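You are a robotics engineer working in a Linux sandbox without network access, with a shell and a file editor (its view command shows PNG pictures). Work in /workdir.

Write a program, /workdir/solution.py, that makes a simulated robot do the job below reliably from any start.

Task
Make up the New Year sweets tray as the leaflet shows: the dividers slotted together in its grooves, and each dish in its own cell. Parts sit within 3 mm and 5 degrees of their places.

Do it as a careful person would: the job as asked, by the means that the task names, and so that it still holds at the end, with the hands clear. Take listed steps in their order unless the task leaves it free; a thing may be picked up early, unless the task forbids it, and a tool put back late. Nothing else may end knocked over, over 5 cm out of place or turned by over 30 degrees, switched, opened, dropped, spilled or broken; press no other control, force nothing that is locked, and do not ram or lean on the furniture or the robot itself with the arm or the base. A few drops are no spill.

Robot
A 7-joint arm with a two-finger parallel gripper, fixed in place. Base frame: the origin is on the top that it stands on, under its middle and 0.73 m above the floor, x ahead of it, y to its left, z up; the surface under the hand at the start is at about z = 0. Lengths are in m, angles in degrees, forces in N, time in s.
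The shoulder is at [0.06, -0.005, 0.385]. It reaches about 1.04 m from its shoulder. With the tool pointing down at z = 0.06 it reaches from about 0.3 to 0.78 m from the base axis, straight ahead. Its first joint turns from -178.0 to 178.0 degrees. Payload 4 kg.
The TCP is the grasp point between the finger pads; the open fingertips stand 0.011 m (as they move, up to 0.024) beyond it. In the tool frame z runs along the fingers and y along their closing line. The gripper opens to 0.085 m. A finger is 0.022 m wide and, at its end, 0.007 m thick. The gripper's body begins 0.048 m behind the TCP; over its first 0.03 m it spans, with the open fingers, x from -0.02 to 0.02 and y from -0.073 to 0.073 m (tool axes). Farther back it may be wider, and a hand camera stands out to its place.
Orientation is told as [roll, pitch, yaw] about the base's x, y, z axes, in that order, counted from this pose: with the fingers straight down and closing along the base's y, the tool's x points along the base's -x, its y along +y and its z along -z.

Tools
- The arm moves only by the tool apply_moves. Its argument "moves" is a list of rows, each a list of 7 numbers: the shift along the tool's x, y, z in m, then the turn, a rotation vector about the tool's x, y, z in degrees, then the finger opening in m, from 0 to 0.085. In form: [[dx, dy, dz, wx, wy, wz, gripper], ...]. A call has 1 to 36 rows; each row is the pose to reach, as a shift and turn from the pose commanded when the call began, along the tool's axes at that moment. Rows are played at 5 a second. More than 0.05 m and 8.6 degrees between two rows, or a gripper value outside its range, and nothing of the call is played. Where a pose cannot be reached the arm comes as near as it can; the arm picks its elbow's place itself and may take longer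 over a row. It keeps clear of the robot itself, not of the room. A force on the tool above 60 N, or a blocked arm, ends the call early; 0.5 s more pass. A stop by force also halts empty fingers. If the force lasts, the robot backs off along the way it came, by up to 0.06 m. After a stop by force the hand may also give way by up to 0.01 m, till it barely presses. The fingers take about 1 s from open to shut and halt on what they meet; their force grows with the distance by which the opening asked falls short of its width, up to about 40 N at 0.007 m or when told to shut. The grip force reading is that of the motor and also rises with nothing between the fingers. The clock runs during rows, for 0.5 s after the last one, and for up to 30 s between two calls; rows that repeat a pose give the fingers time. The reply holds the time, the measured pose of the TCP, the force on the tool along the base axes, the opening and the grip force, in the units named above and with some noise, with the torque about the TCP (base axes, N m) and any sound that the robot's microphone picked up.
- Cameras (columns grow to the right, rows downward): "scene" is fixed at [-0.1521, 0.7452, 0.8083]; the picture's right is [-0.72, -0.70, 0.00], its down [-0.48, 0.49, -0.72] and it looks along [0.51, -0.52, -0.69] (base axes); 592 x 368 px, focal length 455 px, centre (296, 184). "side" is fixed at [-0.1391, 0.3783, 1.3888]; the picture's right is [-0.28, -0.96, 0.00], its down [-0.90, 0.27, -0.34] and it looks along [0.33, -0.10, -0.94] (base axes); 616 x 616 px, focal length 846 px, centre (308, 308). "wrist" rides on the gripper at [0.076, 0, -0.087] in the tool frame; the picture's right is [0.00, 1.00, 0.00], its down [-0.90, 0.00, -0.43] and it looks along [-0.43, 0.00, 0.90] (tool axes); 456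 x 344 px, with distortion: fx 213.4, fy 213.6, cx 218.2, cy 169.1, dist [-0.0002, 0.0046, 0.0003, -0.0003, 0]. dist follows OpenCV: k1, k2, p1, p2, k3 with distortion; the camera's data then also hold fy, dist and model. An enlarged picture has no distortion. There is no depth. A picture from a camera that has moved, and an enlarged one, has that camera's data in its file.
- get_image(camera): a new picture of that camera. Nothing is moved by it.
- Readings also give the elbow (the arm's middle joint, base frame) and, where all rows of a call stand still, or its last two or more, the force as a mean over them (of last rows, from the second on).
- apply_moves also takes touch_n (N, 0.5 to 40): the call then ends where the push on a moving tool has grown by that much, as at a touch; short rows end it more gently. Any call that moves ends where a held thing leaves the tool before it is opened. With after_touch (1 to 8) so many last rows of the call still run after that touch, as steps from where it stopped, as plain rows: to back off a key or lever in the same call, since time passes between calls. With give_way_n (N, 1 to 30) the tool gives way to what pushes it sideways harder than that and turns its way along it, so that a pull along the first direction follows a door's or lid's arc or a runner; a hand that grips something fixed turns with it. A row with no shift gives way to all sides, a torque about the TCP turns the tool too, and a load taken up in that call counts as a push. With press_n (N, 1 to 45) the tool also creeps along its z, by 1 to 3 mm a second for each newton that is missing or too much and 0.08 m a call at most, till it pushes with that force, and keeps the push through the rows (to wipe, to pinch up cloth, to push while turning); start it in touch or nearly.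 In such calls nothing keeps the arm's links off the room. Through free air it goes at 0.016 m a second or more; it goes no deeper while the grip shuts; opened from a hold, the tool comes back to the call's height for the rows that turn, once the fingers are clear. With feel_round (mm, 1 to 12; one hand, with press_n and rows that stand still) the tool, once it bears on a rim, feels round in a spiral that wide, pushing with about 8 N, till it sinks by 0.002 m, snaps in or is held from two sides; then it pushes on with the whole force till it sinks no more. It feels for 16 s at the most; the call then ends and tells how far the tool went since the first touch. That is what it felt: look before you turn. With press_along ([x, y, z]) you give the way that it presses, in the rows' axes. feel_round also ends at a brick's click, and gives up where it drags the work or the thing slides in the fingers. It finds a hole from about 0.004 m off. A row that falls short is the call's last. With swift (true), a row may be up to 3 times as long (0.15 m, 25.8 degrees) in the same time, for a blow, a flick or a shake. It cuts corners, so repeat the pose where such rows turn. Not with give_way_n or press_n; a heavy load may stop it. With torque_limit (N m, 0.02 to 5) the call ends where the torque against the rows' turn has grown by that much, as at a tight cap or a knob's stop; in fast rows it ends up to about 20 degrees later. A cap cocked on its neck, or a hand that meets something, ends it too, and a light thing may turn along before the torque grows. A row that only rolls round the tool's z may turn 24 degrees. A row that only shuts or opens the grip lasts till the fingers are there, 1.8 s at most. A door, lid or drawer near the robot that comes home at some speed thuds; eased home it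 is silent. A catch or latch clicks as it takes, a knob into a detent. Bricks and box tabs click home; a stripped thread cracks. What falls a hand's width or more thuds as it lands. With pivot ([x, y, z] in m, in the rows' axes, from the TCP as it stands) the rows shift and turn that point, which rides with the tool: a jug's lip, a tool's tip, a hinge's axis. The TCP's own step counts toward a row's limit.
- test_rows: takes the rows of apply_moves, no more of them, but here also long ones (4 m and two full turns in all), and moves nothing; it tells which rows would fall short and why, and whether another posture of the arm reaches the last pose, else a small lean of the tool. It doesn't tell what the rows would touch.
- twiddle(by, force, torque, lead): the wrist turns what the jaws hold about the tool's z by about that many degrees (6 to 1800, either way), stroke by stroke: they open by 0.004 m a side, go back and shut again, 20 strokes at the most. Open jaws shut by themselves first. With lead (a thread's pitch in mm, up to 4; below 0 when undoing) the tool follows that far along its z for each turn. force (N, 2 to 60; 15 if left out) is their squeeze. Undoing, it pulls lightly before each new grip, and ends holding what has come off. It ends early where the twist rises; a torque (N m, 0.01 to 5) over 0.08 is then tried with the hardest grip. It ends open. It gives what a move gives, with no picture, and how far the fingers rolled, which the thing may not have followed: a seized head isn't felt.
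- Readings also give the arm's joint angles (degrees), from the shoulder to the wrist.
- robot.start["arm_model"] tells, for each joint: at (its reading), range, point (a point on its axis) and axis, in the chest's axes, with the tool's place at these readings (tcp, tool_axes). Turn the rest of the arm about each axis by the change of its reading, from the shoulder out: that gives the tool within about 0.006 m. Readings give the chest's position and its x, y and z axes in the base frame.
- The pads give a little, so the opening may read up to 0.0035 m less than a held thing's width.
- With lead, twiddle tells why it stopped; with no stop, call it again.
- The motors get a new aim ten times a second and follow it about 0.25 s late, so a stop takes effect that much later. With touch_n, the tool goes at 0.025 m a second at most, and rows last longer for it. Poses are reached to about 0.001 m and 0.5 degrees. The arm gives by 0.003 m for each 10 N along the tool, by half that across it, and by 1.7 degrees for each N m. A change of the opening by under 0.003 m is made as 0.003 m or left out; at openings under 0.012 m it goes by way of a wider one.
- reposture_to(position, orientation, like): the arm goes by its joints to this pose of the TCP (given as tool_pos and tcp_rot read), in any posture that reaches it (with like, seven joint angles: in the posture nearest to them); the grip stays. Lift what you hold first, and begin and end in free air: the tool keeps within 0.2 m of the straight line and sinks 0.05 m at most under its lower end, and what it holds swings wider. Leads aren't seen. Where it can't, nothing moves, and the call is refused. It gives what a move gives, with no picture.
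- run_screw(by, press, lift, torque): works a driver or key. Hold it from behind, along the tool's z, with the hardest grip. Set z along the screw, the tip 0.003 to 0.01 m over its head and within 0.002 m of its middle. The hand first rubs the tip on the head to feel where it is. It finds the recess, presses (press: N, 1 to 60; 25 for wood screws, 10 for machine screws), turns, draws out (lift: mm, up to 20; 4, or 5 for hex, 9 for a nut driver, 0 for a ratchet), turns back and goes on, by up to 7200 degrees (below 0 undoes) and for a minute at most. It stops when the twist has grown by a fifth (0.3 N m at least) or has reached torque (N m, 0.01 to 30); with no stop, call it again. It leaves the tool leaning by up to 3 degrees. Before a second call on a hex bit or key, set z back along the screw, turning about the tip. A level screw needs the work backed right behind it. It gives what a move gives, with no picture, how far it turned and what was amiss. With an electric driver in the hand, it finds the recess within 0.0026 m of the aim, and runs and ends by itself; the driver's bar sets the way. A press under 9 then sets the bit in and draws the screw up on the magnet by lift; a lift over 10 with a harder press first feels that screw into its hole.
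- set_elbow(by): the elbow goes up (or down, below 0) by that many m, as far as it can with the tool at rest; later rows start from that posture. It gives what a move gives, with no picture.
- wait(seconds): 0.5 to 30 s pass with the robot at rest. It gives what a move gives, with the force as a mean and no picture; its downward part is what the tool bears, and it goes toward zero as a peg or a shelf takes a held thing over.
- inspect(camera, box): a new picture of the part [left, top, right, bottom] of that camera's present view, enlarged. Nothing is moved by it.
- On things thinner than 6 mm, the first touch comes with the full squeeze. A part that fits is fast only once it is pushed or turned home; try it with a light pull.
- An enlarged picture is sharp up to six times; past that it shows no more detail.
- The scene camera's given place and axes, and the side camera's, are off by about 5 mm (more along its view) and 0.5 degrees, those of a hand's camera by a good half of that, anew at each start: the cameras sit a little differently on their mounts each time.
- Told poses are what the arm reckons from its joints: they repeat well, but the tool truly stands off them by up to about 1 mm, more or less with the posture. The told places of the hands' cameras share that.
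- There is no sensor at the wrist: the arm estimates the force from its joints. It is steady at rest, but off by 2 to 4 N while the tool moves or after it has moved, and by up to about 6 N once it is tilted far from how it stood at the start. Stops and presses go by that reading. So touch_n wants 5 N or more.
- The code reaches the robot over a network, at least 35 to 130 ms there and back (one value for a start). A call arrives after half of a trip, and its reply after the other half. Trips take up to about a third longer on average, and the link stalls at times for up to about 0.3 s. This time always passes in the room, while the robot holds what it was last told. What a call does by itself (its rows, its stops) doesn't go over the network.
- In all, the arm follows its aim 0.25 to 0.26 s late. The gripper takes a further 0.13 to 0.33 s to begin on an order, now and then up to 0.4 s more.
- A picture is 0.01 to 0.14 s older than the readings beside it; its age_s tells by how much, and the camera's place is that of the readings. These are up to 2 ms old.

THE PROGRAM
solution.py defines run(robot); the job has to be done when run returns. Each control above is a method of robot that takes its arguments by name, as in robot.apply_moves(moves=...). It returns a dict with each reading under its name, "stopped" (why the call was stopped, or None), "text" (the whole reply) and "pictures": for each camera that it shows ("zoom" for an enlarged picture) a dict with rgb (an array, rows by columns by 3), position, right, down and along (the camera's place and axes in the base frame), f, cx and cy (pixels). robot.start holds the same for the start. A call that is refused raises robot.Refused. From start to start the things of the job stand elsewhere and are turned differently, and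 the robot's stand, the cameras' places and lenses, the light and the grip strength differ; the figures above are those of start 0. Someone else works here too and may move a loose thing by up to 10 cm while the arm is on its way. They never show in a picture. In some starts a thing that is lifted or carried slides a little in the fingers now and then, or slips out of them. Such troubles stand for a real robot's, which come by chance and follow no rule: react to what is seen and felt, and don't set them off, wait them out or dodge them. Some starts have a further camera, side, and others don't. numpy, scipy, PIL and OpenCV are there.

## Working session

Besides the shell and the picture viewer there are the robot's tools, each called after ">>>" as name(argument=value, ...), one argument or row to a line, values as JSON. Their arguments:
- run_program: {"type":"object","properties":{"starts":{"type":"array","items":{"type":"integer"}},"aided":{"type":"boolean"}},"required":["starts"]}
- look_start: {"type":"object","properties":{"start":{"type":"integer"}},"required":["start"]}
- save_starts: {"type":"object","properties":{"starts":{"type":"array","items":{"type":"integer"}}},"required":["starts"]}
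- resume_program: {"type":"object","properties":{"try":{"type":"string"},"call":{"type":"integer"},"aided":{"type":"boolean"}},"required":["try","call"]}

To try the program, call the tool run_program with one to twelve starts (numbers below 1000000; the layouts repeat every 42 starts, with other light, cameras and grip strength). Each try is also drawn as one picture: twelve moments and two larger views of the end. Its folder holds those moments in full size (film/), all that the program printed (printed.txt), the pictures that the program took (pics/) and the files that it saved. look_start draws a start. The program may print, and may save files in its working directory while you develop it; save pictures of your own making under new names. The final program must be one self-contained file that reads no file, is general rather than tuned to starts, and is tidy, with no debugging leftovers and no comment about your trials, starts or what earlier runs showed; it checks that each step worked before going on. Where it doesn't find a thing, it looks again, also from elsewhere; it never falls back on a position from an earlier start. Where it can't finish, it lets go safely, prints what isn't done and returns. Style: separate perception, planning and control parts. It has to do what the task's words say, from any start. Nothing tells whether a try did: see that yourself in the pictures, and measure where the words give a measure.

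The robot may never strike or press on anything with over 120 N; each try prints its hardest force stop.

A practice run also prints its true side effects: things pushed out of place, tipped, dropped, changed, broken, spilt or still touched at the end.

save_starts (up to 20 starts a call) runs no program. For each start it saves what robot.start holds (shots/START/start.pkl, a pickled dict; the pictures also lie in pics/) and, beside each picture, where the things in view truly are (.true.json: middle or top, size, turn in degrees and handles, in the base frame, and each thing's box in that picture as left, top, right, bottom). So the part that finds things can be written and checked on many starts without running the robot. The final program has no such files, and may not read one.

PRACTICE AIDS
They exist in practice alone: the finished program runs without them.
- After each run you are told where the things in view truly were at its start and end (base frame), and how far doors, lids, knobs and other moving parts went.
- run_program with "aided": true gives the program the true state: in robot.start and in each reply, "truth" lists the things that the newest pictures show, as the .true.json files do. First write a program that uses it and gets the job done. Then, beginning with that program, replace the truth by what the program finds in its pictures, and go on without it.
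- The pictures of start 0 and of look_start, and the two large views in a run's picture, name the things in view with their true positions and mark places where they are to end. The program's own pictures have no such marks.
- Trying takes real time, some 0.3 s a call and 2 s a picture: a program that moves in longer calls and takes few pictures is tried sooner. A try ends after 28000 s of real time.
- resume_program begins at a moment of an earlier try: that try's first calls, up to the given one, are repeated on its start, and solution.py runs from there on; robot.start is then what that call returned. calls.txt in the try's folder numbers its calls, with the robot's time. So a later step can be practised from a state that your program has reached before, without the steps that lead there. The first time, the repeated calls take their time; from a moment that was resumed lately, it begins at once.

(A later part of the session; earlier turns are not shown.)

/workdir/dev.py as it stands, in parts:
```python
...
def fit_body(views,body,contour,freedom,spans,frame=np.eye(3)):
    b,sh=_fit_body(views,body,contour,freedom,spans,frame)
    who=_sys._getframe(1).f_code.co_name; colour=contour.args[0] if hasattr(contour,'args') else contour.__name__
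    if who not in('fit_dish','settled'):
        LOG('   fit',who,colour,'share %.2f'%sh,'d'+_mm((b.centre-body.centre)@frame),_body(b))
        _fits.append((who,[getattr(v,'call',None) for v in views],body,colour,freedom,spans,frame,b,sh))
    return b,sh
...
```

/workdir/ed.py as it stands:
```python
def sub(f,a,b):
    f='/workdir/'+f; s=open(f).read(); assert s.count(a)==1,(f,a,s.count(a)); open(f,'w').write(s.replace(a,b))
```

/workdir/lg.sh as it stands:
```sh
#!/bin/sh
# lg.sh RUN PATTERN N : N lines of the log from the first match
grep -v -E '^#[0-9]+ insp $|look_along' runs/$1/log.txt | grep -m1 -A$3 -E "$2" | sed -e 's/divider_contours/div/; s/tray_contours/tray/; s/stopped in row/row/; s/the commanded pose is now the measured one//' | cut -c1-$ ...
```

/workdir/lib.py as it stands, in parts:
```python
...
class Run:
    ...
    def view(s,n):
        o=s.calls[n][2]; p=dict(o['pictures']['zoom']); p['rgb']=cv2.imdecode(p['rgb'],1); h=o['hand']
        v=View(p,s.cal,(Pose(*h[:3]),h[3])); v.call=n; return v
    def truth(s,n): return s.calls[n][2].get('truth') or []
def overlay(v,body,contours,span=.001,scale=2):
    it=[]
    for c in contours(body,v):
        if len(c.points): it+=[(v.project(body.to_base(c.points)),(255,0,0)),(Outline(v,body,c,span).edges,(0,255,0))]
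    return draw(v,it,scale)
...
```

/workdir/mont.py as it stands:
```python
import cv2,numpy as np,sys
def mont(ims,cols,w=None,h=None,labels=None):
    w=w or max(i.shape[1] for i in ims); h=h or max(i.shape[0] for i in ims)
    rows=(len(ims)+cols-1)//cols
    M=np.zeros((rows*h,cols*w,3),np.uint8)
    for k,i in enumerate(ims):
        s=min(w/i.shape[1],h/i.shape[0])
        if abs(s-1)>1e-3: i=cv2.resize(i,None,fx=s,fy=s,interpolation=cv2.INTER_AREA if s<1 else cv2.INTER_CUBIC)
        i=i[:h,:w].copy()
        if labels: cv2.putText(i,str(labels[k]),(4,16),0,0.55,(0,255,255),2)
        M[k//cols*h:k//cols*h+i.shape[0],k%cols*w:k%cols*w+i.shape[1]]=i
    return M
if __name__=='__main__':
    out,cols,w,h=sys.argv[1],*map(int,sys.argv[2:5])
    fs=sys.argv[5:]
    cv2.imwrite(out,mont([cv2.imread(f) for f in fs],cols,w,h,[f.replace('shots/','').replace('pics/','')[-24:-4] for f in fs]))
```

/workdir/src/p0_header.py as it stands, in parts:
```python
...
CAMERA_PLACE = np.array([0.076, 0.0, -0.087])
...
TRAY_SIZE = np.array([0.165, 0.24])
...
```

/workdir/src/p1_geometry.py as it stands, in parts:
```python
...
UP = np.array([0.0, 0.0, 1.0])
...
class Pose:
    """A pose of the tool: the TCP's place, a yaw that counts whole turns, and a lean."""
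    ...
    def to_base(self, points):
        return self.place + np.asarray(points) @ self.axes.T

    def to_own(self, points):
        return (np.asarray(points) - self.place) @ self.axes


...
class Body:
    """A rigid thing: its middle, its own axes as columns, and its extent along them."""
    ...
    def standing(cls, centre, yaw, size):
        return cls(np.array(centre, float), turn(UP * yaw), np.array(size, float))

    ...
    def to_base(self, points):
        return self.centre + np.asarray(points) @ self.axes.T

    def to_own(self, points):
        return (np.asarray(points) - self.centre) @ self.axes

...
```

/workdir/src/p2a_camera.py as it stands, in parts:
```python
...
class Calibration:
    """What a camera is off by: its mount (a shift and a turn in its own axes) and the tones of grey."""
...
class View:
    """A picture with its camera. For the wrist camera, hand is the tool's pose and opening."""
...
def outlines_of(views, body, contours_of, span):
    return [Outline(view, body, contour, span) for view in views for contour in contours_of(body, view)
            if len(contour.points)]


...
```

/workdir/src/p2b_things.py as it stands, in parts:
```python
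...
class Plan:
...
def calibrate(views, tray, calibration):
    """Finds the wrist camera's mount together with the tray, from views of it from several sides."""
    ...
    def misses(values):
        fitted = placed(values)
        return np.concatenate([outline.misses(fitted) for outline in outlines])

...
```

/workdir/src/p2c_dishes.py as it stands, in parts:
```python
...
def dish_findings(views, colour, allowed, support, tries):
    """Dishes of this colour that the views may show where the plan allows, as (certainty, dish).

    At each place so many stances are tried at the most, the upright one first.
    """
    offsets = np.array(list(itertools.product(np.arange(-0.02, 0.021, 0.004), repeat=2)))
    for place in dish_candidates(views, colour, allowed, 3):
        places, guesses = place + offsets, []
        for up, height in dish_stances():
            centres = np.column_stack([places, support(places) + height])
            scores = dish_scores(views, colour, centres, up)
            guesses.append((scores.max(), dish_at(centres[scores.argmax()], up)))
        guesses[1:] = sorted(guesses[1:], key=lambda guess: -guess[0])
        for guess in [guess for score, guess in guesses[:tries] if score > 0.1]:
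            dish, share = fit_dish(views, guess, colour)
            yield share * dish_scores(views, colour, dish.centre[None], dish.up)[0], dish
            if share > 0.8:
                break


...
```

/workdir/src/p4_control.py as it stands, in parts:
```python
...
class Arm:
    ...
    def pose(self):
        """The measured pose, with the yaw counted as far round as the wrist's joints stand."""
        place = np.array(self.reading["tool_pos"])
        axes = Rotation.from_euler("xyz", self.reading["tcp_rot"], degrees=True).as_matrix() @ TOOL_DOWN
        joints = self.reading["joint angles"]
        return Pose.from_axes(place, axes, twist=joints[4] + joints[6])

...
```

```bash
cd /workdir && sed -i 's/            if share > 0.8:\n                break/XX/' src/p2c_dishes.py && python3 - <<'EOF'
from ed import sub
sub('src/p2c_dishes.py','if share > 0.8:','if share > 0.65:')
EOF
./lg.sh 020_start13 ">> place 0" 150 190 | grep -v -E "^>> (advance|move|locate|take)|n2[0-9] "
```

```text
>> place 0
#23 t62 n11 [438.9 244.7 246.5] [0.3,0.2,134.9] F[0,-2,0] w85.0/0  
#24 insp  
#25 insp  
#27 t70 n7 [439.3 244.2 247.2] [0.2,-0.1,-45.3] F[0,0,0] w85.0/0  
#28 insp  
#29 insp  
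   fit fit_divider div share 0.93 d[-0.2 0.2 -1.3] [439.2 244.5 29.7] y-90.17 t0.0@-90 err[-0.8 -0.5 -1.3] true y-90 t0
   offset 0 127.27
>> pick 0
#30 t74 n11 [439.0 244.5 86.7] [-0.1,-0.1,-90.1] F[1,-2,1] w30.4/0  
#31 insp  
   fit pick div share 1.00 d[0.0 0.3 0.0] [439.6 244.5 31.0] y-90.24 t0.0@0 err[-0.4 -0.5 0.0] true y-90 t0
#32 t76 n8T [439.5 245.0 52.3] [-0.1,-0.1,-90.1] F[1,-2,2] w30.4/0  
#33 t78 n3 [439.6 245.0 52.3] [-0.1,-0.1,-90.1] F[2,-2,2] w4.7/32  long[439,245,31]y-90
#34 t80 n5 [439.4 243.9 102.5] [-0.1,-0.1,-90.1] F[-2,-1,0] w4.7/32  long[439,244,81]y-90
#35 insp  
   fit measure_held_divider div share 0.96 d[0.0 -0.4 0.0] [439.0 243.4 81.2] y-90.16 t0.0@-130 err[-0.0 -0.6 0.2] true y-90 t0
>> sight_slot 0
#36 t82 n7 [312.7 244.8 160.1] [-0.1,-0.1,-90.1] F[0,0,0] w4.7/32  long[313,245,139]y-90
#37 insp  
   fit sight_slot tray share 0.99 d[0.0 0.1 0.0] [312.3 244.4 33.0] y-0.23 t0.0@0 err[-0.7 -0.6 0.0] true y-90 t0
>> insert
#38 t84 n5 [312.8 244.7 106.0] [-0.1,-0.1,-90.1] F[0,-3,0] w4.7/33  long[313,245,85]y-90
#39 t85 n4T [312.7 245.0 92.6] [-0.1,-0.2,-90.1] F[0,-2,1] w4.7/32  long[313,245,71]y-90
   misfit 0.16
#40 t88 n13T [313.4 245.2 64.5] [-0.1,-0.1,-90.1] F[0,-1,4] w4.7/32 row 12: TOUCH long[313,245,39]y-90
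#41 t89 n5T [313.5 245.3 64.5] [-0.1,-0.1,-90.1] F[-1,-1,3] w4.7/32 row 4: TOUCH 
>> put_back
#42 t92 n8 [439.1 244.1 102.2] [-0.1,-0.1,-90.1] F[1,-2,1] w4.7/32  long[439,244,77]y-90
#43 t95 n14T [439.4 244.7 56.5] [-0.1,-0.1,-90.1] F[0,1,3] w4.7/32 row 14: TOUCH long[439,245,31]y-90
>> let_go
#44 t97 n3 [439.4 244.7 56.4] [-0.1,-0.1,-90.1] F[0,0,2] w12.9/0  
#45 t98 n5 [439.3 244.5 91.4] [-0.1,-0.1,-90.1] F[4,-1,1] w12.9/0  
>> follow_tray
#46 t102 n11 [312.2 244.3 222.4] [0.0,-0.1,-45.3] F[1,-2,1] w85.0/0  
#47 insp  
#49 t109 n6 [312.2 244.6 222.9] [-0.2,-0.2,134.8] F[2,-1,-1] w85.0/0  
#50 insp  
   fit fit_tray tray share 1.00 d[-0.2 0.2 0.0] [312.0 244.5 33.0] y-0.16 t0.0@0 err[-1.0 -0.5 0.0] true y-90 t0
#51 t111 n7 [438.6 244.4 251.8] [0.1,0.1,134.9] F[1,-2,0] w85.0/0  
#52 insp  
#53 insp  
#55 t119 n7 [439.8 244.4 251.3] [0.1,-0.2,-45.3] F[2,-2,-1] w85.0/0  
#56 insp  
#57 insp  
   fit fit_divider div share 0.93 d[-0.0 -0.4 -4.9] [438.6 244.3 30.3] y-90.15 t0.2@-90 err[-0.4 -0.7 -0.7] true y-90 t0
   offset 0 126.87
>> pick 0
#58 t123 n11 [438.2 244.2 86.4] [-0.1,0.0,-90.2] F[2,-2,0] w30.0/0  
#59 insp  
   fit pick div share 0.98 d[0.0 0.1 0.0] [438.7 244.3 31.0] y-90.22 t0.0@0 err[-0.3 -0.7 0.0] true y-90 t0
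#60 t125 n8T [438.4 244.3 52.0] [-0.1,0.0,-90.2] F[2,0,0] w30.0/0  
#61 t127 n3 [439.6 244.1 52.0] [0.1,0.1,-90.2] F[5,-1,1] w4.7/33  
#62 t129 n5 [438.2 244.4 102.1] [-0.1,0.0,-90.2] F[1,-1,1] w4.7/32  long[438,245,81]y-90
#63 insp  
   fit measure_held_divider div share 0.96 d[-0.0 0.3 0.0] [437.6 244.5 81.1] y-90.22 t0.2@26 err[-0.4 -0.5 0.1] true y-90 t0
>> sight_slot 0
#64 t131 n7 [312.5 244.3 159.9] [-0.1,0.0,-90.2] F[2,-2,2] w4.7/33  long[313,245,139]y-90
#65 insp  long[312,245,139]y-90
   fit sight_slot tray share 0.99 d[0.0 -0.1 0.0] [311.9 244.5 33.0] y-0.21 t0.0@0 err[-1.1 -0.5 0.0] true y-90 t0
>> insert
#66 t133 n5 [312.7 243.8 105.9] [0.2,0.2,-90.1] F[1,-1,3] w4.7/33  long[312,244,85]y-90
#67 t134 n4T [313.5 244.6 92.6] [0.2,0.2,-90.1] F[2,-2,1] w4.7/32  long[313,245,72]y-90
   misfit 0.56
#68 t135 n2 [313.3 244.9 106.8] [0.2,0.2,-90.1] F[2,-1,-1] w4.7/33  long[313,245,86]y-90
#69 t136 n4T [313.1 244.6 93.2] [0.2,0.2,-90.1] F[1,-2,0] w4.7/32  long[313,245,72]y-90
   misfit 0.29
#70 t140 n13T [313.4 244.2 60.1] [0.2,0.2,-90.1] F[0,-1,6] w4.7/33  long[313,245,39]y-90
>> let_go
#71 t142 n3 [313.3 244.2 60.1] [0.2,0.2,-90.1] F[1,-1,1] w16.0/0  long[313,244,39]y-90
#72 t143 n5 [313.1 244.8 93.1] [0.2,0.2,-90.1] F[1,-1,1] w16.0/0  
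#73 t146 n11 [313.0 244.4 254.8] [-0.4,-0.2,-45.1] F[1,-2,1] w85.0/0  
#74 insp  
#75 insp  
#77 t154 n7 [313.0 244.9 254.7] [-0.1,0.0,134.9] F[1,-2,1] w85.0/0  
#78 insp  
#79 insp  
>> follow_tray
   fit fit_tray tray share 1.00 d[0.0 0.0 0.0] [312.1 244.6 33.0] y-0.18 t0.0@0 err[-0.9 -0.4 0.0] true y-90 t0
   fit fit_divider div share 0.91 d[0.4 -1.1 -1.0] [311.8 244.0 38.1] y-90.15 t0.1@-144 err[-1.2 -0.0 -0.9] true y-90 t0
   offset 0 1.08
>> place 1
#80 t157 n9 [369.4 24.4 201.9] [-0.1,0.0,134.9] F[1,1,2] w85.0/0  
#81 insp  
#82 insp  
#84 t164 n7 [369.9 25.3 202.4] [-0.3,-0.2,-45.1] F[-1,-1,2] w85.0/0  
#85 insp  
#86 insp  
   fit fit_divider div share 0.93 d[-0.5 -0.1 -1.2] [369.3 24.4 29.8] y-0.21 t0.0@180 err[-0.7 -0.6 -1.2] true y0 t0
   offset 1 258.28
>> pick 1
#88 insp  
   fit pick div share 0.93 d[-0.0 -0.7 0.0] [369.3 23.6 31.0] y-0.27 t0.0@0 err[-0.7 -1.4 0.0] true y0 t0
#89 t173 n8T [386.2 23.4 52.1] [0.1,0.3,179.9] F[0,-2,1] w30.4/0  
#90 t175 n3 [386.5 24.1 52.0] [-0.1,0.3,179.9] F[1,1,1] w4.7/32  short[370,24,31]y0
#91 t177 n5 [385.9 23.3 102.3] [0.1,0.3,179.9] F[3,-3,-1] w4.7/32  short[370,23,81]y0 short[370,-35,31]y0
#92 insp  blue[399,696,28]y149t20
   fit measure_held_divider div share 0.90 d[-0.0 -0.7 0.0] [368.7 22.1 81.3] y-0.23 t0.2@90 err[-1.3 -0.9 0.3] true y0 t0
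>> sight_slot 1
#93 t180 n11 [330.0 283.5 159.5] [0.0,0.1,179.8] F[2,-1,1] w4.7/33  short[314,283,139]y0
#94 insp  
   fit sight_slot tray share 0.94 d[0.0 -0.4 0.0] [312.1 244.1 33.0] y-0.12 t0.0@0 err[-0.9 -0.9 0.0] true y-90 t0
>> insert
#95 t182 n5 [329.3 282.4 106.2] [0.0,0.1,179.8] F[1,0,1] w4.7/32  short[313,282,85]y0 short[370,-35,31]y0
#96 t183 n4T [329.6 282.7 92.6] [0.0,0.1,179.8] F[2,-2,2] w4.7/33  short[313,283,72]y0
   misfit 0.41
#97 t186 n13T [329.2 283.0 59.8] [0.0,0.1,179.8] F[0,-2,4] w4.7/33  long[313,245,39]y-90 short[313,283,39]y0 short[370,-35,31]y0
>> let_go
#98 t188 n3 [329.1 282.9 59.8] [0.0,0.1,179.8] F[1,-2,0] w16.0/0  
#99 t190 n5 [329.4 282.9 92.7] [0.0,0.2,179.8] F[1,0,1] w16.0/0  
#100 t193 n11 [312.5 281.5 209.3] [-0.3,0.2,135.0] F[1,1,1] w85.0/0  
#101 insp  
#102 insp  
#104 t201 n7 [311.7 282.0 210.1] [0.0,0.2,-45.1] F[0,-2,1] w85.0/0  
#105 insp  
#106 insp  
>> follow_tray
   fit fit_tray tray share 1.00 d[0.0 -0.1 0.0] [312.1 244.5 33.0] y-0.14 t0.0@0 err[-0.9 -0.5 0.0] true y-90 t0
   fit fit_divider div share 0.93 d[1.7 0.3 -0.7] [313.6 282.2 38.2] y-0.23 t0.1@125 err[0.6 -0.8 -0.8] true y0 t0
   offset 1 1.05
>> place 2
#107 t205 n18 [368.7 -35.6 202.3] [0.0,0.1,-135.2] F[1,-2,0] w85.0/0  
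#108 insp  
#109 insp  
```

```bash
cd /workdir && ./lg.sh 020_start13 ">> place 2" 125 190 | grep -v -E "^>> (advance|move|locate|take)|n2[0-9] | insp" | head -90
```

```text
>> place 2
#107 t205 n18 [368.7 -35.6 202.3] [0.0,0.1,-135.2] F[1,-2,0] w85.0/0  
#111 t213 n7 [369.5 -35.5 202.3] [-0.1,0.2,44.8] F[1,-3,2] w85.0/0  
   fit fit_divider div share 0.92 d[-0.6 -0.6 -1.2] [369.0 -36.0 29.8] y-0.18 t0.0@180 err[-1.0 -1.0 -1.2] true y0 t0
   offset 2 243.62
>> pick 2
   fit pick div share 0.90 d[-0.0 -0.4 0.0] [369.0 -36.4 31.0] y-0.19 t0.0@0 err[-1.0 -1.4 0.0] true y0 t0
#116 t222 n9T [386.2 -36.2 52.0] [0.0,-0.2,179.7] F[1,-3,1] w30.4/0  
#117 t224 n3 [386.2 -36.1 52.1] [-0.4,0.2,179.8] F[1,-1,2] w4.7/32  short[370,-36,31]y0t1
#118 t225 n5 [385.9 -36.2 101.5] [-0.1,0.0,179.7] F[2,-2,-1] w4.7/32  short[313,283,39]y0 short[370,-36,81]y0
   fit measure_held_divider div share 0.90 d[-0.0 -1.2 0.0] [368.6 -37.7 80.5] y-0.27 t0.4@56 err[-1.4 -1.7 -0.5] true y0 t0
>> sight_slot 2
#120 t228 n11 [328.7 208.5 159.4] [-0.3,0.4,179.7] F[1,-3,1] w4.7/32  short[313,208,139]y0
   fit sight_slot tray share 0.97 d[-0.0 -0.1 0.0] [312.1 244.4 33.0] y-0.19 t0.0@0 err[-0.9 -0.6 0.0] true y-90 t0
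>> insert
#122 t230 n5 [328.9 208.4 105.6] [-0.2,0.4,179.7] F[2,0,1] w4.7/33  short[313,208,85]y0
#123 t231 n4T [328.9 208.7 93.0] [-0.2,0.4,179.7] F[1,-1,2] w4.7/33  short[313,283,39]y0 short[313,209,72]y0
   misfit 0.45
#124 t233 n13T [329.4 209.0 90.0] [-0.4,0.3,179.7] F[1,0,2] w4.7/32 row 4: TOUCH short[313,209,69]y0
>> put_back
#125 t236 n11 [386.5 -37.1 101.3] [-0.4,0.2,179.8] F[0,-1,1] w4.7/32  short[313,283,39]y0 short[370,-37,81]y0
#126 t239 n14T [386.8 -36.1 52.0] [-0.4,0.2,179.8] F[2,-1,2] w4.7/32  short[370,-36,31]y0t1
>> let_go
#127 t240 n3 [386.8 -36.1 52.0] [-0.4,0.2,179.8] F[2,-1,2] w12.9/0  short[313,283,39]y0 short[370,-36,31]y0
#128 t242 n5 [386.4 -36.4 87.2] [-0.4,0.2,179.9] F[0,-1,0] w12.9/0  
>> follow_tray
#129 t245 n14 [311.5 243.8 223.4] [0.0,0.2,134.9] F[1,-2,0] w85.0/0  
#132 t253 n7 [311.9 244.1 223.1] [0.1,0.1,-45.1] F[2,-2,0] w85.0/0  
   fit fit_tray tray share 1.00 d[-0.1 -0.1 0.0] [312.0 244.4 33.0] y-0.20 t0.0@0 err[-1.0 -0.6 0.0] true y-90 t0
#134 t257 n19 [370.1 -37.7 201.6] [-0.2,0.2,-135.0] F[0,0,0] w85.0/0  
#138 t265 n7 [369.5 -37.5 201.7] [0.1,0.2,44.8] F[0,-1,1] w85.0/0  
   fit fit_divider div share 0.91 d[0.2 0.8 -0.9] [369.8 -36.7 30.0] y-0.16 t0.1@-0 err[-0.2 -0.7 -1.0] true y0 t0
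   offset 2 244.21
>> pick 2
#141 t268 n0 [369.7 -37.2 201.5] [0.1,0.2,44.8] F[0,-1,0] w85.0/0  
   fit pick div share 1.00 d[-0.0 0.1 0.0] [369.8 -36.6 31.0] y-0.31 t0.0@0 err[-0.2 -0.6 0.0] true y0 t0
#144 t276 n9T [386.6 -36.8 52.0] [0.0,-0.1,179.7] F[1,-2,1] w30.4/0  
#145 t278 n3 [386.6 -35.6 52.0] [-0.2,-0.1,179.8] F[1,1,2] w4.7/32  short[370,-36,31]y0t1
#146 t280 n5 [386.2 -36.6 102.2] [0.0,0.0,179.7] F[1,-2,2] w0.0/28 row 5: the held thing left the tool;  short[313,283,39]y0 short[371,-35,31]y0t2
!! SETBACK it slipped out of the fingers
>> recover
#147 t281 n5 [386.5 -36.4 137.3] [-0.1,-0.1,179.7] F[2,-2,0] w0.0/29  short[371,-35,31]y0
#148 t285 n11 [369.1 -37.5 252.2] [0.1,0.0,-135.5] F[0,-2,-1] w85.0/0  short[313,283,39]y0
#152 t292 n6 [369.4 -38.0 251.9] [-0.2,-0.1,45.0] F[0,-2,1] w85.0/0  
   fit fit_divider div share 0.27 d[0.0 -7.5 -0.4] [369.4 -45.2 80.8] y-0.34 t0.3@141 err[-1.6 -10.2 49.8] true y0 t0
>> search_divider 2
#155 t294 n5 [369.3 -37.5 188.7] [0.1,0.1,45.1] F[0,-3,0] w85.0/0  
#157 t298 n15 [369.7 -37.7 189.5] [0.2,-0.3,130.1] F[0,-3,1] w85.0/0  
#159 t302 n19 [369.3 -37.7 189.4] [-0.1,-0.1,-140.0] F[0,-2,1] w85.0/0  
#161 t306 n15 [369.7 -37.7 188.6] [0.3,0.0,-55.1] F[1,-3,1] w85.0/0  
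   spot_fallen_divider s0.31 [373.3 -35.4 31.1] y-0.33 t0.7@-0 err[2.3 -0.4 0.1] true y0 t0 roll-0
#163 t310 n0 [369.8 -37.9 188.7] [0.3,-0.1,-55.2] F[1,-1,1] w85.0/0  
#164 t314 n15 [373.3 -34.8 202.8] [0.0,-0.1,-134.8] F[0,-1,-1] w85.0/0  
#168 t321 n7 [373.7 -35.3 202.5] [0.1,0.0,44.9] F[0,0,1] w85.0/0  
   fit fit_divider div share 0.91 d[-3.2 -0.4 -0.3] [370.0 -35.8 30.8] y-0.18 t0.1@-179 err[-1.0 -0.8 -0.2] true y0 t0
   offset 2 243.27
>> pick 2
   fit pick div share 0.93 d[-0.0 -0.1 0.0] [370.0 -35.9 31.0] y-0.30 t0.0@0 err[-1.0 -0.9 0.0] true y0 t0
#173 t330 n9T [386.9 -35.9 52.1] [0.3,-0.1,179.7] F[1,-2,2] w30.4/0  
#174 t332 n3 [386.8 -35.8 52.0] [0.3,-0.2,179.8] F[1,-1,2] w4.7/32  short[371,-36,31]y0
#175 t334 n5 [386.7 -35.9 102.4] [0.3,-0.1,179.7] F[1,-1,1] w4.7/33  short[371,-36,82]y0
   fit measure_held_divider div share 0.90 d[0.0 -1.5 -0.0] [370.0 -37.5 81.4] y-0.24 t0.1@180 err[-1.0 -1.5 0.4] true y0 t0
>> sight_slot 2
#177 t337 n11 [327.9 207.9 160.8] [0.3,-0.2,179.7] F[0,-2,1] w4.7/32  short[312,208,140]y0
   fit sight_slot tray share 0.97 d[0.0 0.2 0.0] [312.0 244.6 33.0] y-0.18 t0.0@0 err[-1.0 -0.4 0.0] true y-90 t0
>> insert
#179 t339 n5 [327.8 208.7 106.0] [0.3,-0.2,179.7] F[1,-2,1] w4.7/32  short[313,208,85]y0
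#180 t340 n4T [328.4 209.3 93.0] [0.3,-0.2,179.7] F[0,-2,1] w4.7/32  short[313,209,72]y0
   misfit 0.30
#181 t342 n13T [329.3 210.0 90.0] [0.3,-0.2,179.7] F[1,-1,2] w4.7/32 row 4: TOUCH short[313,283,39]y0 short[314,210,69]y0
>> put_back
#182 t344 n11 [386.5 -36.5 101.2] [0.3,-0.2,179.7] F[1,-3,2] w4.7/32  short[371,-37,80]y0
#183 t348 n14T [386.9 -35.5 51.8] [0.3,-0.2,179.7] F[0,-1,3] w4.7/32  short[313,283,39]y0 short[371,-36,31]y0
>> let_go
#184 t349 n3 [387.0 -35.2 51.8] [0.3,-0.2,-180.0] F[0,0,2] w12.9/0  short[371,-35,31]y0
#185 t351 n5 [386.6 -35.7 86.9] [0.3,-0.1,-179.9] F[0,-2,-2] w12.9/0  short[313,283,39]y0
```

```bash
cd /workdir && cat > t33.py <<'EOF'
from lib import *
ims=[]
for d in sorted(glob.glob(f'runs/{sys.argv[1]}*'),key=lambda d:int(d.split('start')[1])):
    r=Run(d.split('/')[-1]); out=[]
    for f in r.fits:
        if f[0]=='measure_held_divider':
            v=r.view(f[1][0]); p=v.hand[0]; b=f[7]
            mid=b.to_base(UP*.015); a=p.axes.T@b.axes[:,0]; a*=np.sign(a[0]); o=p.to_own(mid); y0=o[1]-o[0]*a[1]/a[0]
            out.append('%s%.0f: %.2f/%.2f s%.2f'%('L' if b.size[0]>.2 else 'S',p.yaw,y0*1e3,np.degrees(a[1]),f[8]))
            if d.endswith('start13'): ims.append(overlay(v,b,divider_contours,.001,1))
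    print(r.name,(r.cal.mount[:3]*1e3).round(1),np.degrees(r.cal.mount[3:]).round(2),' | '.join(out))
cv2.imwrite('v/a.png',mont(ims[:6],3))
EOF
python3 t33.py 020
```

```text
020_start0 [ 0.8 -0.  -4.1] [-0.05  0.05 -0.07] L-90: 0.47/-0.18 s1.00 | S-180: 0.39/-0.11 s0.85
020_start1 [1.5 1.9 0.4] [-0.03  0.08 -0.03] L-90: 0.79/0.11 s1.00 | S-180: -0.76/0.52 s0.90 | S-180: -0.90/0.51 s0.85
020_start4 [0.8 2.  8.2] [-0.09  0.19 -0.01] L-90: -0.99/-0.05 s1.00 | S-180: 0.31/-0.06 s0.90 | S-180: 0.35/0.00 s0.90
020_start10 [-1.1 -0.2 -3.3] [-0.1   0.25  0.02] L-90: -0.87/-0.16 s0.96 | S-180: 1.11/-0.09 s0.90 | S-180: 1.18/-0.29 s0.90
020_start11 [-0.2  2.3  3. ] [-0.19  0.26  0.05] L-90: 0.88/-0.04 s1.00 | S-180: 0.10/-0.04 s0.85 | S-180: 0.40/0.00 s0.90
020_start13 [ 2.3  1.5 -0.9] [-0.22 -0.19 -0.08] L-90: -0.41/0.06 s0.96 | L-90: -0.59/0.02 s0.96 | S-180: 1.25/0.13 s0.90 | S-180: 1.50/-0.03 s0.90 | S-180: 1.62/-0.06 s0.90 | S-180: 1.23/0.10 s0.90
020_start23 [ 0.1 -1.1 -5.1] [0.23 0.43 0.07] L-90: 1.04/-0.14 s0.96 | S-180: -0.14/-0.06 s0.85
020_start24 [ 0.4  0.7 -2.1] [-0.   -0.    0.06] L-90: -0.16/-0.16 s1.00 | S-180: 0.33/-0.13 s0.90 | S-180: 0.52/-0.17 s0.85
020_start27 [ 1.6  1.4 -1. ] [ 0.18 -0.36 -0.14] L-90: -0.73/-0.08 s1.00 | S-180: -1.85/0.17 s0.90 | S-180: -2.14/-0.02 s0.90
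020_start29 [ 1.8 -2.6  1.9] [0.01 0.21 0.12] L-90: -1.31/-0.06 s0.96 | S-180: 0.75/-0.04 s0.85 | S-180: 0.65/0.09 s0.85
```

View /workdir/v/a.png

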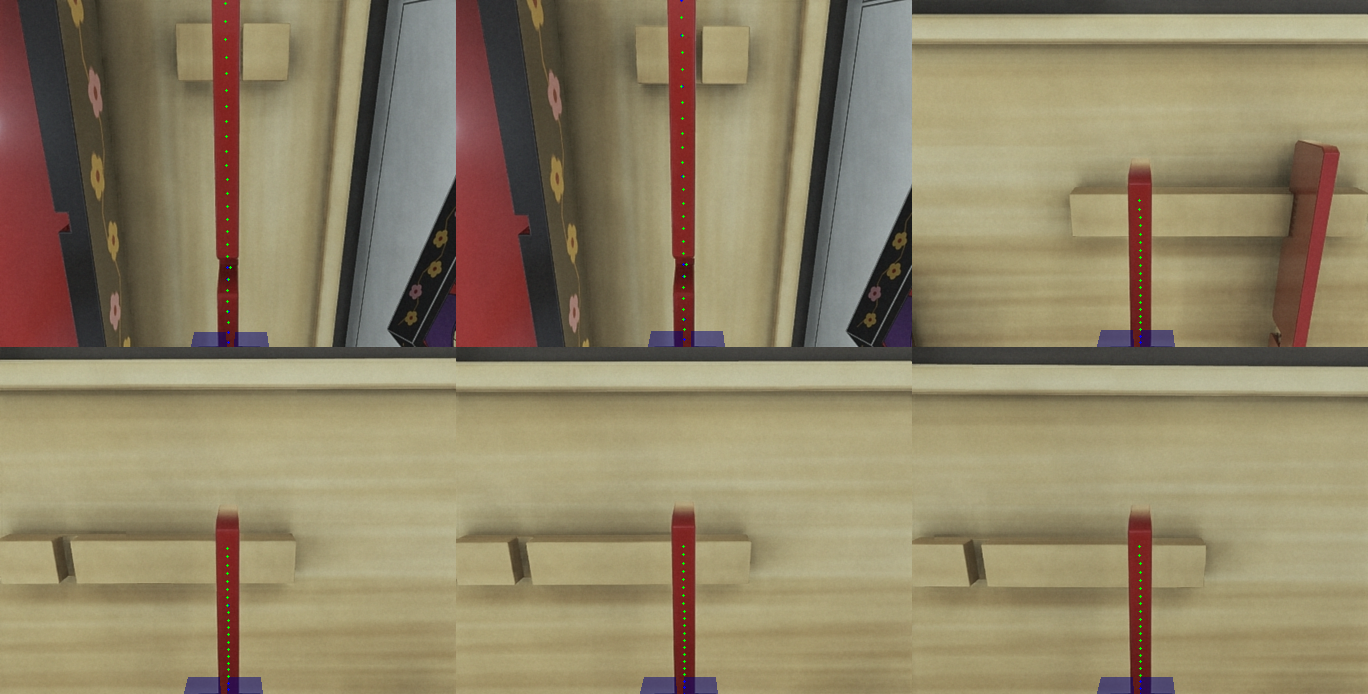

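```bash
cd /workdir && cat > t34.py <<'EOF'
from lib import *
for name in ('020_start13','020_start27'):
  r=Run(name)
  for n,(k,a,o) in enumerate(r.calls[:125]):
    if k=='inspect' and r.calls[n-1][0]!='inspect':
        v=r.view(n); p=v.hand[0]
        rel=Rotation.from_matrix(p.axes.T@v.told_axes)
        if n<12: rel0=rel
        print(n,'yaw%.0f'%p.yaw,(p.place*1e3).round(),(p.to_own(v.told_place)*1e3).round(2),(rel*rel0.inv()).as_rotvec(degrees=True).round(2),[k for k in o if k not in('pictures','text','truth','hand','stopped')] if n<5 else '')
EOF
python3 t34.py
```

```text
2 yaw-2 [309. 252. 223.] [ 77.24  -0.89 -86.2 ] [0. 0. 0.] ['1.01 times; it has an f, cx and cy of its own']
4 yaw-87 [308. 252. 223.] [ 75.64  -1.38 -86.24] [0. 0. 0.] ['1.01 times; it has an f, cx and cy of its own']
6 yaw-178 [308. 252. 224.] [ 75.07   0.79 -86.13] [0. 0. 0.] 
8 yaw-262 [308. 252. 223.] [ 77.01   1.09 -86.27] [0. 0. 0.] 
12 yaw-0 [396. 144. 220.] [ 77.36  -0.94 -86.52] [ 0.09 -0.04  0.04] 
16 yaw-180 [353. 640. 260.] [ 75.29   0.92 -86.18] [ 0.06 -0.04 -0.01] 
18 yaw-180 [363. 444. 262.] [ 75.3    0.59 -86.2 ] [-0.02 -0.06 -0.01] 
20 yaw-180 [362. 194. 262.] [ 75.15   0.69 -86.33] [-0.02 -0.   -0.04] 
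22 yaw-180 [362. -56. 263.] [ 75.25   0.84 -86.23] [ 0.05  0.01 -0.02] 
24 yaw-225 [439. 245. 246.] [ 76.32   1.52 -86.23] [0.05 0.03 0.04] 
28 yaw-45 [439. 244. 247.] [ 76.56  -1.3  -86.24] [0.02 0.02 0.06] 
31 yaw-90 [439. 244.  87.] [ 75.45  -1.08 -86.23] [ 0.01 -0.04  0.04] 
35 yaw-90 [439. 244. 102.] [ 75.75  -0.78 -86.13] [-0.   -0.03  0.02] 
37 yaw-90 [313. 245. 160.] [ 75.55  -0.88 -86.13] [ 0.02 -0.05  0.02] 
47 yaw-45 [312. 244. 222.] [ 76.42  -1.18 -86.23] [ 0.07  0.05 -0.02] 
50 yaw-225 [312. 245. 223.] [ 76.28   1.2  -86.37] [-0.01 -0.03 -0.  ] 
52 yaw-225 [439. 244. 252.] [ 76.31   0.94 -86.37] [0.02 0.   0.03] 
56 yaw-45 [440. 244. 251.] [ 76.48  -1.38 -86.17] [-0.02 -0.06  0.01] 
59 yaw-90 [438. 244.  86.] [ 75.5   -1.11 -86.3 ] [-0.    0.04 -0.03] 
63 yaw-90 [438. 244. 102.] [ 75.6   -1.01 -86.3 ] [ 0.    0.02 -0.05] 
65 yaw-90 [312. 244. 160.] [ 75.4   -1.21 -86.5 ] [ 0.02  0.03 -0.03] 
74 yaw-45 [313. 244. 255.] [ 76.56  -1.37 -85.86] [-0.   -0.02  0.06] 
78 yaw-225 [313. 245. 255.] [ 76.44   1.48 -86.  ] [ 0.04 -0.03  0.02] 
81 yaw-225 [369.  24. 202.] [ 76.09   1.41 -86.4 ] [ 0.04 -0.03  0.  ] 
85 yaw-45 [370.  25. 202.] [ 76.21  -1.57 -86.16] [ 0.01 -0.02  0.05] 
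88 yaw-180 [387.  24.  87.] [ 75.15   0.99 -86.2 ] [-0.02 -0.02 -0.  ] 
92 yaw-180 [386.  23. 102.] [ 75.15   0.92 -86.01] [0.08 0.   0.05] 
94 yaw-180 [330. 284. 160.] [ 75.05   0.94 -86.17] [ 0.02  0.01 -0.  ] 
101 yaw-225 [312. 282. 209.] [ 76.1    1.25 -86.14] [-0.01 -0.02 -0.04] 
105 yaw-45 [312. 282. 210.] [ 76.38  -0.98 -86.23] [-0.02 -0.02  0.01] 
108 yaw-135 [369. -36. 202.] [ 75.1   -0.4  -86.47] [-0.01 -0.05 -0.02] 
112 yaw-315 [370. -36. 202.] [ 77.87   0.36 -86.43] [ 0.05 -0.05 -0.03] 
115 yaw-180 [386. -36.  87.] [ 75.4    0.84 -86.06] [ 0.06 -0.01  0.03] 
119 yaw-180 [386. -36. 102.] [ 75.31   0.96 -86.2 ] [-0.01 -0.   -0.01] 
121 yaw-180 [329. 208. 159.] [ 75.31   0.76 -86.08] [-0.02 -0.04  0.03] 
2 yaw0 [312. 280. 223.] [ 76.8   1.5 -86. ] [0. 0. 0.] ['1.01 times; it has an f, cx and cy of its own']
4 yaw-85 [312. 280. 223.] [ 77.65  -0.23 -86.26] [0. 0. 0.] ['1.01 times; it has an f, cx and cy of its own']
6 yaw-175 [312. 280. 223.] [ 76.19  -1.61 -86.27] [0. 0. 0.] 
8 yaw-260 [312. 280. 223.] [ 74.95   0.17 -86.17] [0. 0. 0.] 
12 yaw-0 [398. 196. 220.] [ 76.85   1.39 -86.41] [-0.24 -0.03 -0.02] 
16 yaw-180 [346. 676. 259.] [ 75.73  -1.29 -86.11] [-0.1   0.15 -0.01] 
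18 yaw-180 [363. 496. 262.] [ 76.15  -1.65 -86.06] [-0.14  0.14 -0.03] 
20 yaw-180 [363. 246. 262.] [ 75.95  -1.35 -86.07] [-0.15  0.12 -0.02] 
22 yaw-180 [364.  -3. 262.] [ 76.15  -1.15 -86.27] [-0.13  0.1  -0.05] 
24 yaw-225 [440. 296. 247.] [ 74.9   -0.64 -86.37] [ 0.01  0.13 -0.03] 
28 yaw-45 [440. 296. 247.] [ 77.64   0.56 -86.2 ] [-0.31 -0.01  0.01] 
31 yaw-90 [440. 296.  87.] [ 77.55  -0.4  -86.13] [-0.23  0.17 -0.04] 
35 yaw-90 [440. 296. 102.] [ 77.55  -0.35 -86.27] [-0.21  0.11 -0.02] 
37 yaw-90 [314. 296. 160.] [ 77.95  -0.45 -86.26] [-0.2   0.14  0.01] 
44 yaw-45 [313. 296. 255.] [ 77.56   0.79 -86.13] [-0.28  0.07 -0.01] 
48 yaw-225 [313. 297. 255.] [ 74.97  -0.71 -86.14] [-0.    0.11 -0.02] 
51 yaw-225 [370.  76. 202.] [ 75.19  -0.92 -86.24] [-0.02  0.07 -0.03] 
55 yaw-45 [370.  76. 202.] [ 77.73   0.92 -85.83] [-0.27 -0.03  0.  ] 
58 yaw-180 [386.  77.  87.] [ 76.14  -1.4  -86.14] [-0.12  0.12 -0.04] 
62 yaw-180 [386.  77. 102.] [ 76.15  -1.06 -86.3 ] [-0.1   0.18 -0.01] 
64 yaw-180 [329. 332. 161.] [ 75.85  -1.17 -85.97] [-0.06  0.21 -0.04] 
72 yaw-225 [312. 334. 210.] [ 75.17  -0.8  -85.97] [-0.04  0.06 -0.04] 
76 yaw-45 [313. 334. 210.] [ 77.65   0.73 -86.36] [-0.24  0.01 -0.02] 
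79 yaw-45 [370.  15. 203.] [ 77.7    1.08 -86.17] [-0.2   0.01 -0.01] 
83 yaw-225 [370.  16. 202.] [ 75.1   -0.75 -86.3 ] [-0.05  0.15 -0.  ] 
86 yaw-180 [388.  16.  87.] [ 76.14  -1.4  -86.17] [-0.05  0.14  0.01] 
90 yaw-180 [388.  17. 103.] [ 75.75  -1.47 -86.07] [-0.08  0.14 -0.05] 
92 yaw-180 [330. 256. 160.] [ 75.95  -1.47 -86.37] [-0.09  0.16  0.  ] 
99 yaw-225 [314. 259. 210.] [ 74.88  -0.78 -86.4 ] [-0.02  0.09 -0.  ] 
103 yaw-45 [314. 259. 210.] [ 77.65   0.41 -86.3 ] [-0.29  0.01 -0.01] 
106 yaw-45 [430. 561. 147.] [ 77.59   0.63 -86.13] [-0.28  0.07 -0.07] 
110 yaw-225 [430. 562. 148.] [ 75.09  -0.73 -86.  ] [-0.11  0.05 -0.02] 
114 yaw-135 [431. 560.  95.] [ 76.98  -1.49 -86.07] [-0.21  0.16 -0.06] 
117 yaw-225 [430. 561. 148.] [ 74.95  -1.01 -86.2 ] [-0.09  0.06 -0.06] 
121 yaw-45 [430. 560. 148.] [ 77.56   0.9  -86.34] [-0.25  0.07  0.02] 
124 yaw-110 [302. 684. 259.] [ 77.46  -0.95 -86.06] [-0.2   0.09  0.  ] 
```

```bash
cd /workdir && cat > t35.py <<'EOF'
from lib import *
CAM_AXES=None
def mk(r,n,cal,mode):
    o=r.calls[n][2]; p=dict(o['pictures']['zoom']); p['rgb']=cv2.imdecode(p['rgb'],1); h=o['hand']; pose=Pose(*h[:3])
    if mode:
        A=pose.axes@r.rel; p.update(position=pose.to_base(CAMERA_PLACE),right=A[:,0],down=A[:,1],along=A[:,2])
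    return View(p,cal,(pose,h[3]))
if __name__=='__main__':
 for d in sorted(glob.glob(f'runs/{sys.argv[1]}*'),key=lambda d:int(d.split('start')[1])):
    r=Run(d.split('/')[-1]); ns=[n for n,c in enumerate(r.calls) if c[0]=='inspect'][:4]
    r.rel=Rotation.from_matrix([r.view(n).hand[0].axes.T@r.view(n).told_axes for n in ns]).mean().as_matrix()
    if d.endswith('t0'): print(r.rel,Rotation.from_matrix(r.rel).as_euler('xyz',degrees=True),r.calls[2][2]['pictures']['zoom']['right'],r.calls[1][2]['tcp_rot'])
    T=[t for n in ns for t in r.truth(n) if 'lacquer' in t['name']][0]
    for mode in (0,1):
        cal=Calibration(grey=r.cal.grey); views=[mk(r,n,cal,mode) for n in ns]
        tray=calibrate(views,Body.standing(T['centre'],0,(*TRAY_SIZE,.042)),cal)
        res=np.concatenate([o.misses(tray) for o in outlines_of(views,tray,tray_contours,.002)])
        out=[]
        for f in r.fits:
            if f[0]=='measure_held_divider':
                v=mk(r,f[1][0],cal,mode); p=v.hand[0]
                b,sh=fit_body([v],f[2],divider_contours,(0,.002,0,0,0,1),(.003,.001),f[2].axes)
                mid=b.to_base(UP*.015); a=p.axes.T@b.axes[:,0]; a*=np.sign(a[0]); o=p.to_own(mid); y0=o[1]-o[0]*a[1]/a[0]
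                out.append('%s%.2f/%.2f'%('L' if b.size[0]>.2 else 'S',y0*1e3,np.degrees(a[1])))
        print(r.name[4:] if not mode else '       ',(cal.mount[:3]*1e3).round(1),np.degrees(cal.mount[3:]).round(2),'res%.3f'%(np.median(np.abs(res))*1e3),'tray',((tray.centre-T['centre'])[:2]*1e3).round(1),'%.2f'%tray.yaw,' '.join(out[:5]))
EOF
python3 t35.py 020
```

```text
[[-0.   -0.9  -0.43]
 [ 1.   -0.   -0.  ]
 [-0.   -0.43  0.9 ]] [-25.47   0.01  90.03] [ 0.29  0.96 -0.  ] [-0.2, -0.2, -16.9]
start0 [ 0.8 -0.  -4.1] [-0.05  0.05 -0.07] res0.136 tray [ 1.5 -0.2] 0.22 L0.47/-0.18 S0.39/-0.11
        [ 0.4 -0.3 -3.6] [-0.02  0.11 -0.04] res0.144 tray [0.9 0.1] 0.21 L-0.71/-0.17 S-0.77/-0.09
start1 [1.5 1.9 0.4] [-0.03  0.08 -0.03] res0.163 tray [1.2 0.9] -0.18 L0.79/0.11 S-0.76/0.52 S-0.90/0.51
        [1.7 1.7 1. ] [ 0.03  0.06 -0.01] res0.147 tray [1. 0.] -0.22 L0.37/0.15 S0.04/0.50 S0.06/0.47
start4 [0.8 2.  8.2] [-0.09  0.19 -0.01] res0.117 tray [ 0.1 -0.7] 0.06 L-0.99/-0.05 S0.31/-0.06 S0.35/0.00
        [0.5 1.5 8.5] [-0.08  0.21  0.01] res0.130 tray [0.8 0.3] 0.05 L-0.83/-0.03 S-0.70/-0.05 S-0.70/-0.06
start10 [-1.1 -0.2 -3.3] [-0.1   0.25  0.02] res0.123 tray [-0.6 -1.2] 0.14 L-0.87/-0.16 S1.11/-0.09 S1.18/-0.29
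        [-0.8 -0.7 -2.7] [-0.04  0.2   0.05] res0.102 tray [ 0.1 -0.1] 0.10 L-0.15/-0.05 S-0.07/-0.00 S0.01/-0.21
start11 [-0.2  2.3  3. ] [-0.19  0.26  0.05] res0.070 tray [ 0.6 -0.7] -0.01 L0.88/-0.04 S0.10/-0.04 S0.40/0.00
        [0.  2.1 3.7] [-0.13  0.22 -0.  ] res0.126 tray [-0.2 -0.2] 0.02 L0.16/-0.13 S0.03/-0.09 S0.15/-0.10
start13 [ 2.3  1.5 -0.9] [-0.22 -0.19 -0.08] res0.135 tray [-0.8 -0.6] -0.18 L-0.41/0.06 L-0.59/0.02 S1.25/0.13 S1.50/-0.03 S1.62/-0.06
        [ 1.8  1.2 -0.3] [-0.17 -0.1  -0.11] res0.099 tray [0.4 0.1] -0.14 L0.07/-0.02 L0.06/-0.02 S0.18/0.02 S0.21/-0.10 S0.21/-0.10
start23 [ 0.1 -1.1 -5.1] [0.23 0.43 0.07] res0.096 tray [ 1.3 -0.1] 0.15 L1.04/-0.14 S-0.14/-0.06
        [-0.  -1.6 -4.6] [0.28 0.47 0.04] res0.086 tray [-0.   0.1] 0.21 L-0.28/-0.23 S-0.29/-0.18
start24 [ 0.4  0.7 -2.1] [-0.   -0.    0.06] res0.091 tray [ 0.5 -0.8] 0.17 L-0.16/-0.16 S0.33/-0.13 S0.52/-0.17
        [ 0.1 -0.4 -1.8] [-0.09  0.05  0.01] res0.101 tray [0.5 0.2] 0.24 L-0.52/-0.24 S-0.51/-0.23 S-0.52/-0.21
start27 [ 1.6  1.4 -1. ] [ 0.18 -0.36 -0.14] res0.112 tray [0.3 1.2] 0.02 L-0.73/-0.08 S-1.85/0.17 S-2.14/-0.02
        [ 2.4  0.4 -0.5] [ 0.13 -0.53 -0.06] res0.100 tray [ 0.1 -0.6] -0.11 L-0.07/0.08 S-0.28/0.33 S-0.10/0.02
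start29 [ 1.8 -2.6  1.9] [0.01 0.21 0.13] res0.100 tray [-0.6 -1.8] 0.05 L-1.31/-0.06 S0.75/-0.04 S0.65/0.09
        [ 2.4 -2.8  2.4] [ 0.1   0.15 -0.01] res0.115 tray [-0.1 -0.6] 0.15 L0.08/-0.18 S0.15/-0.20 S0.05/-0.00
```

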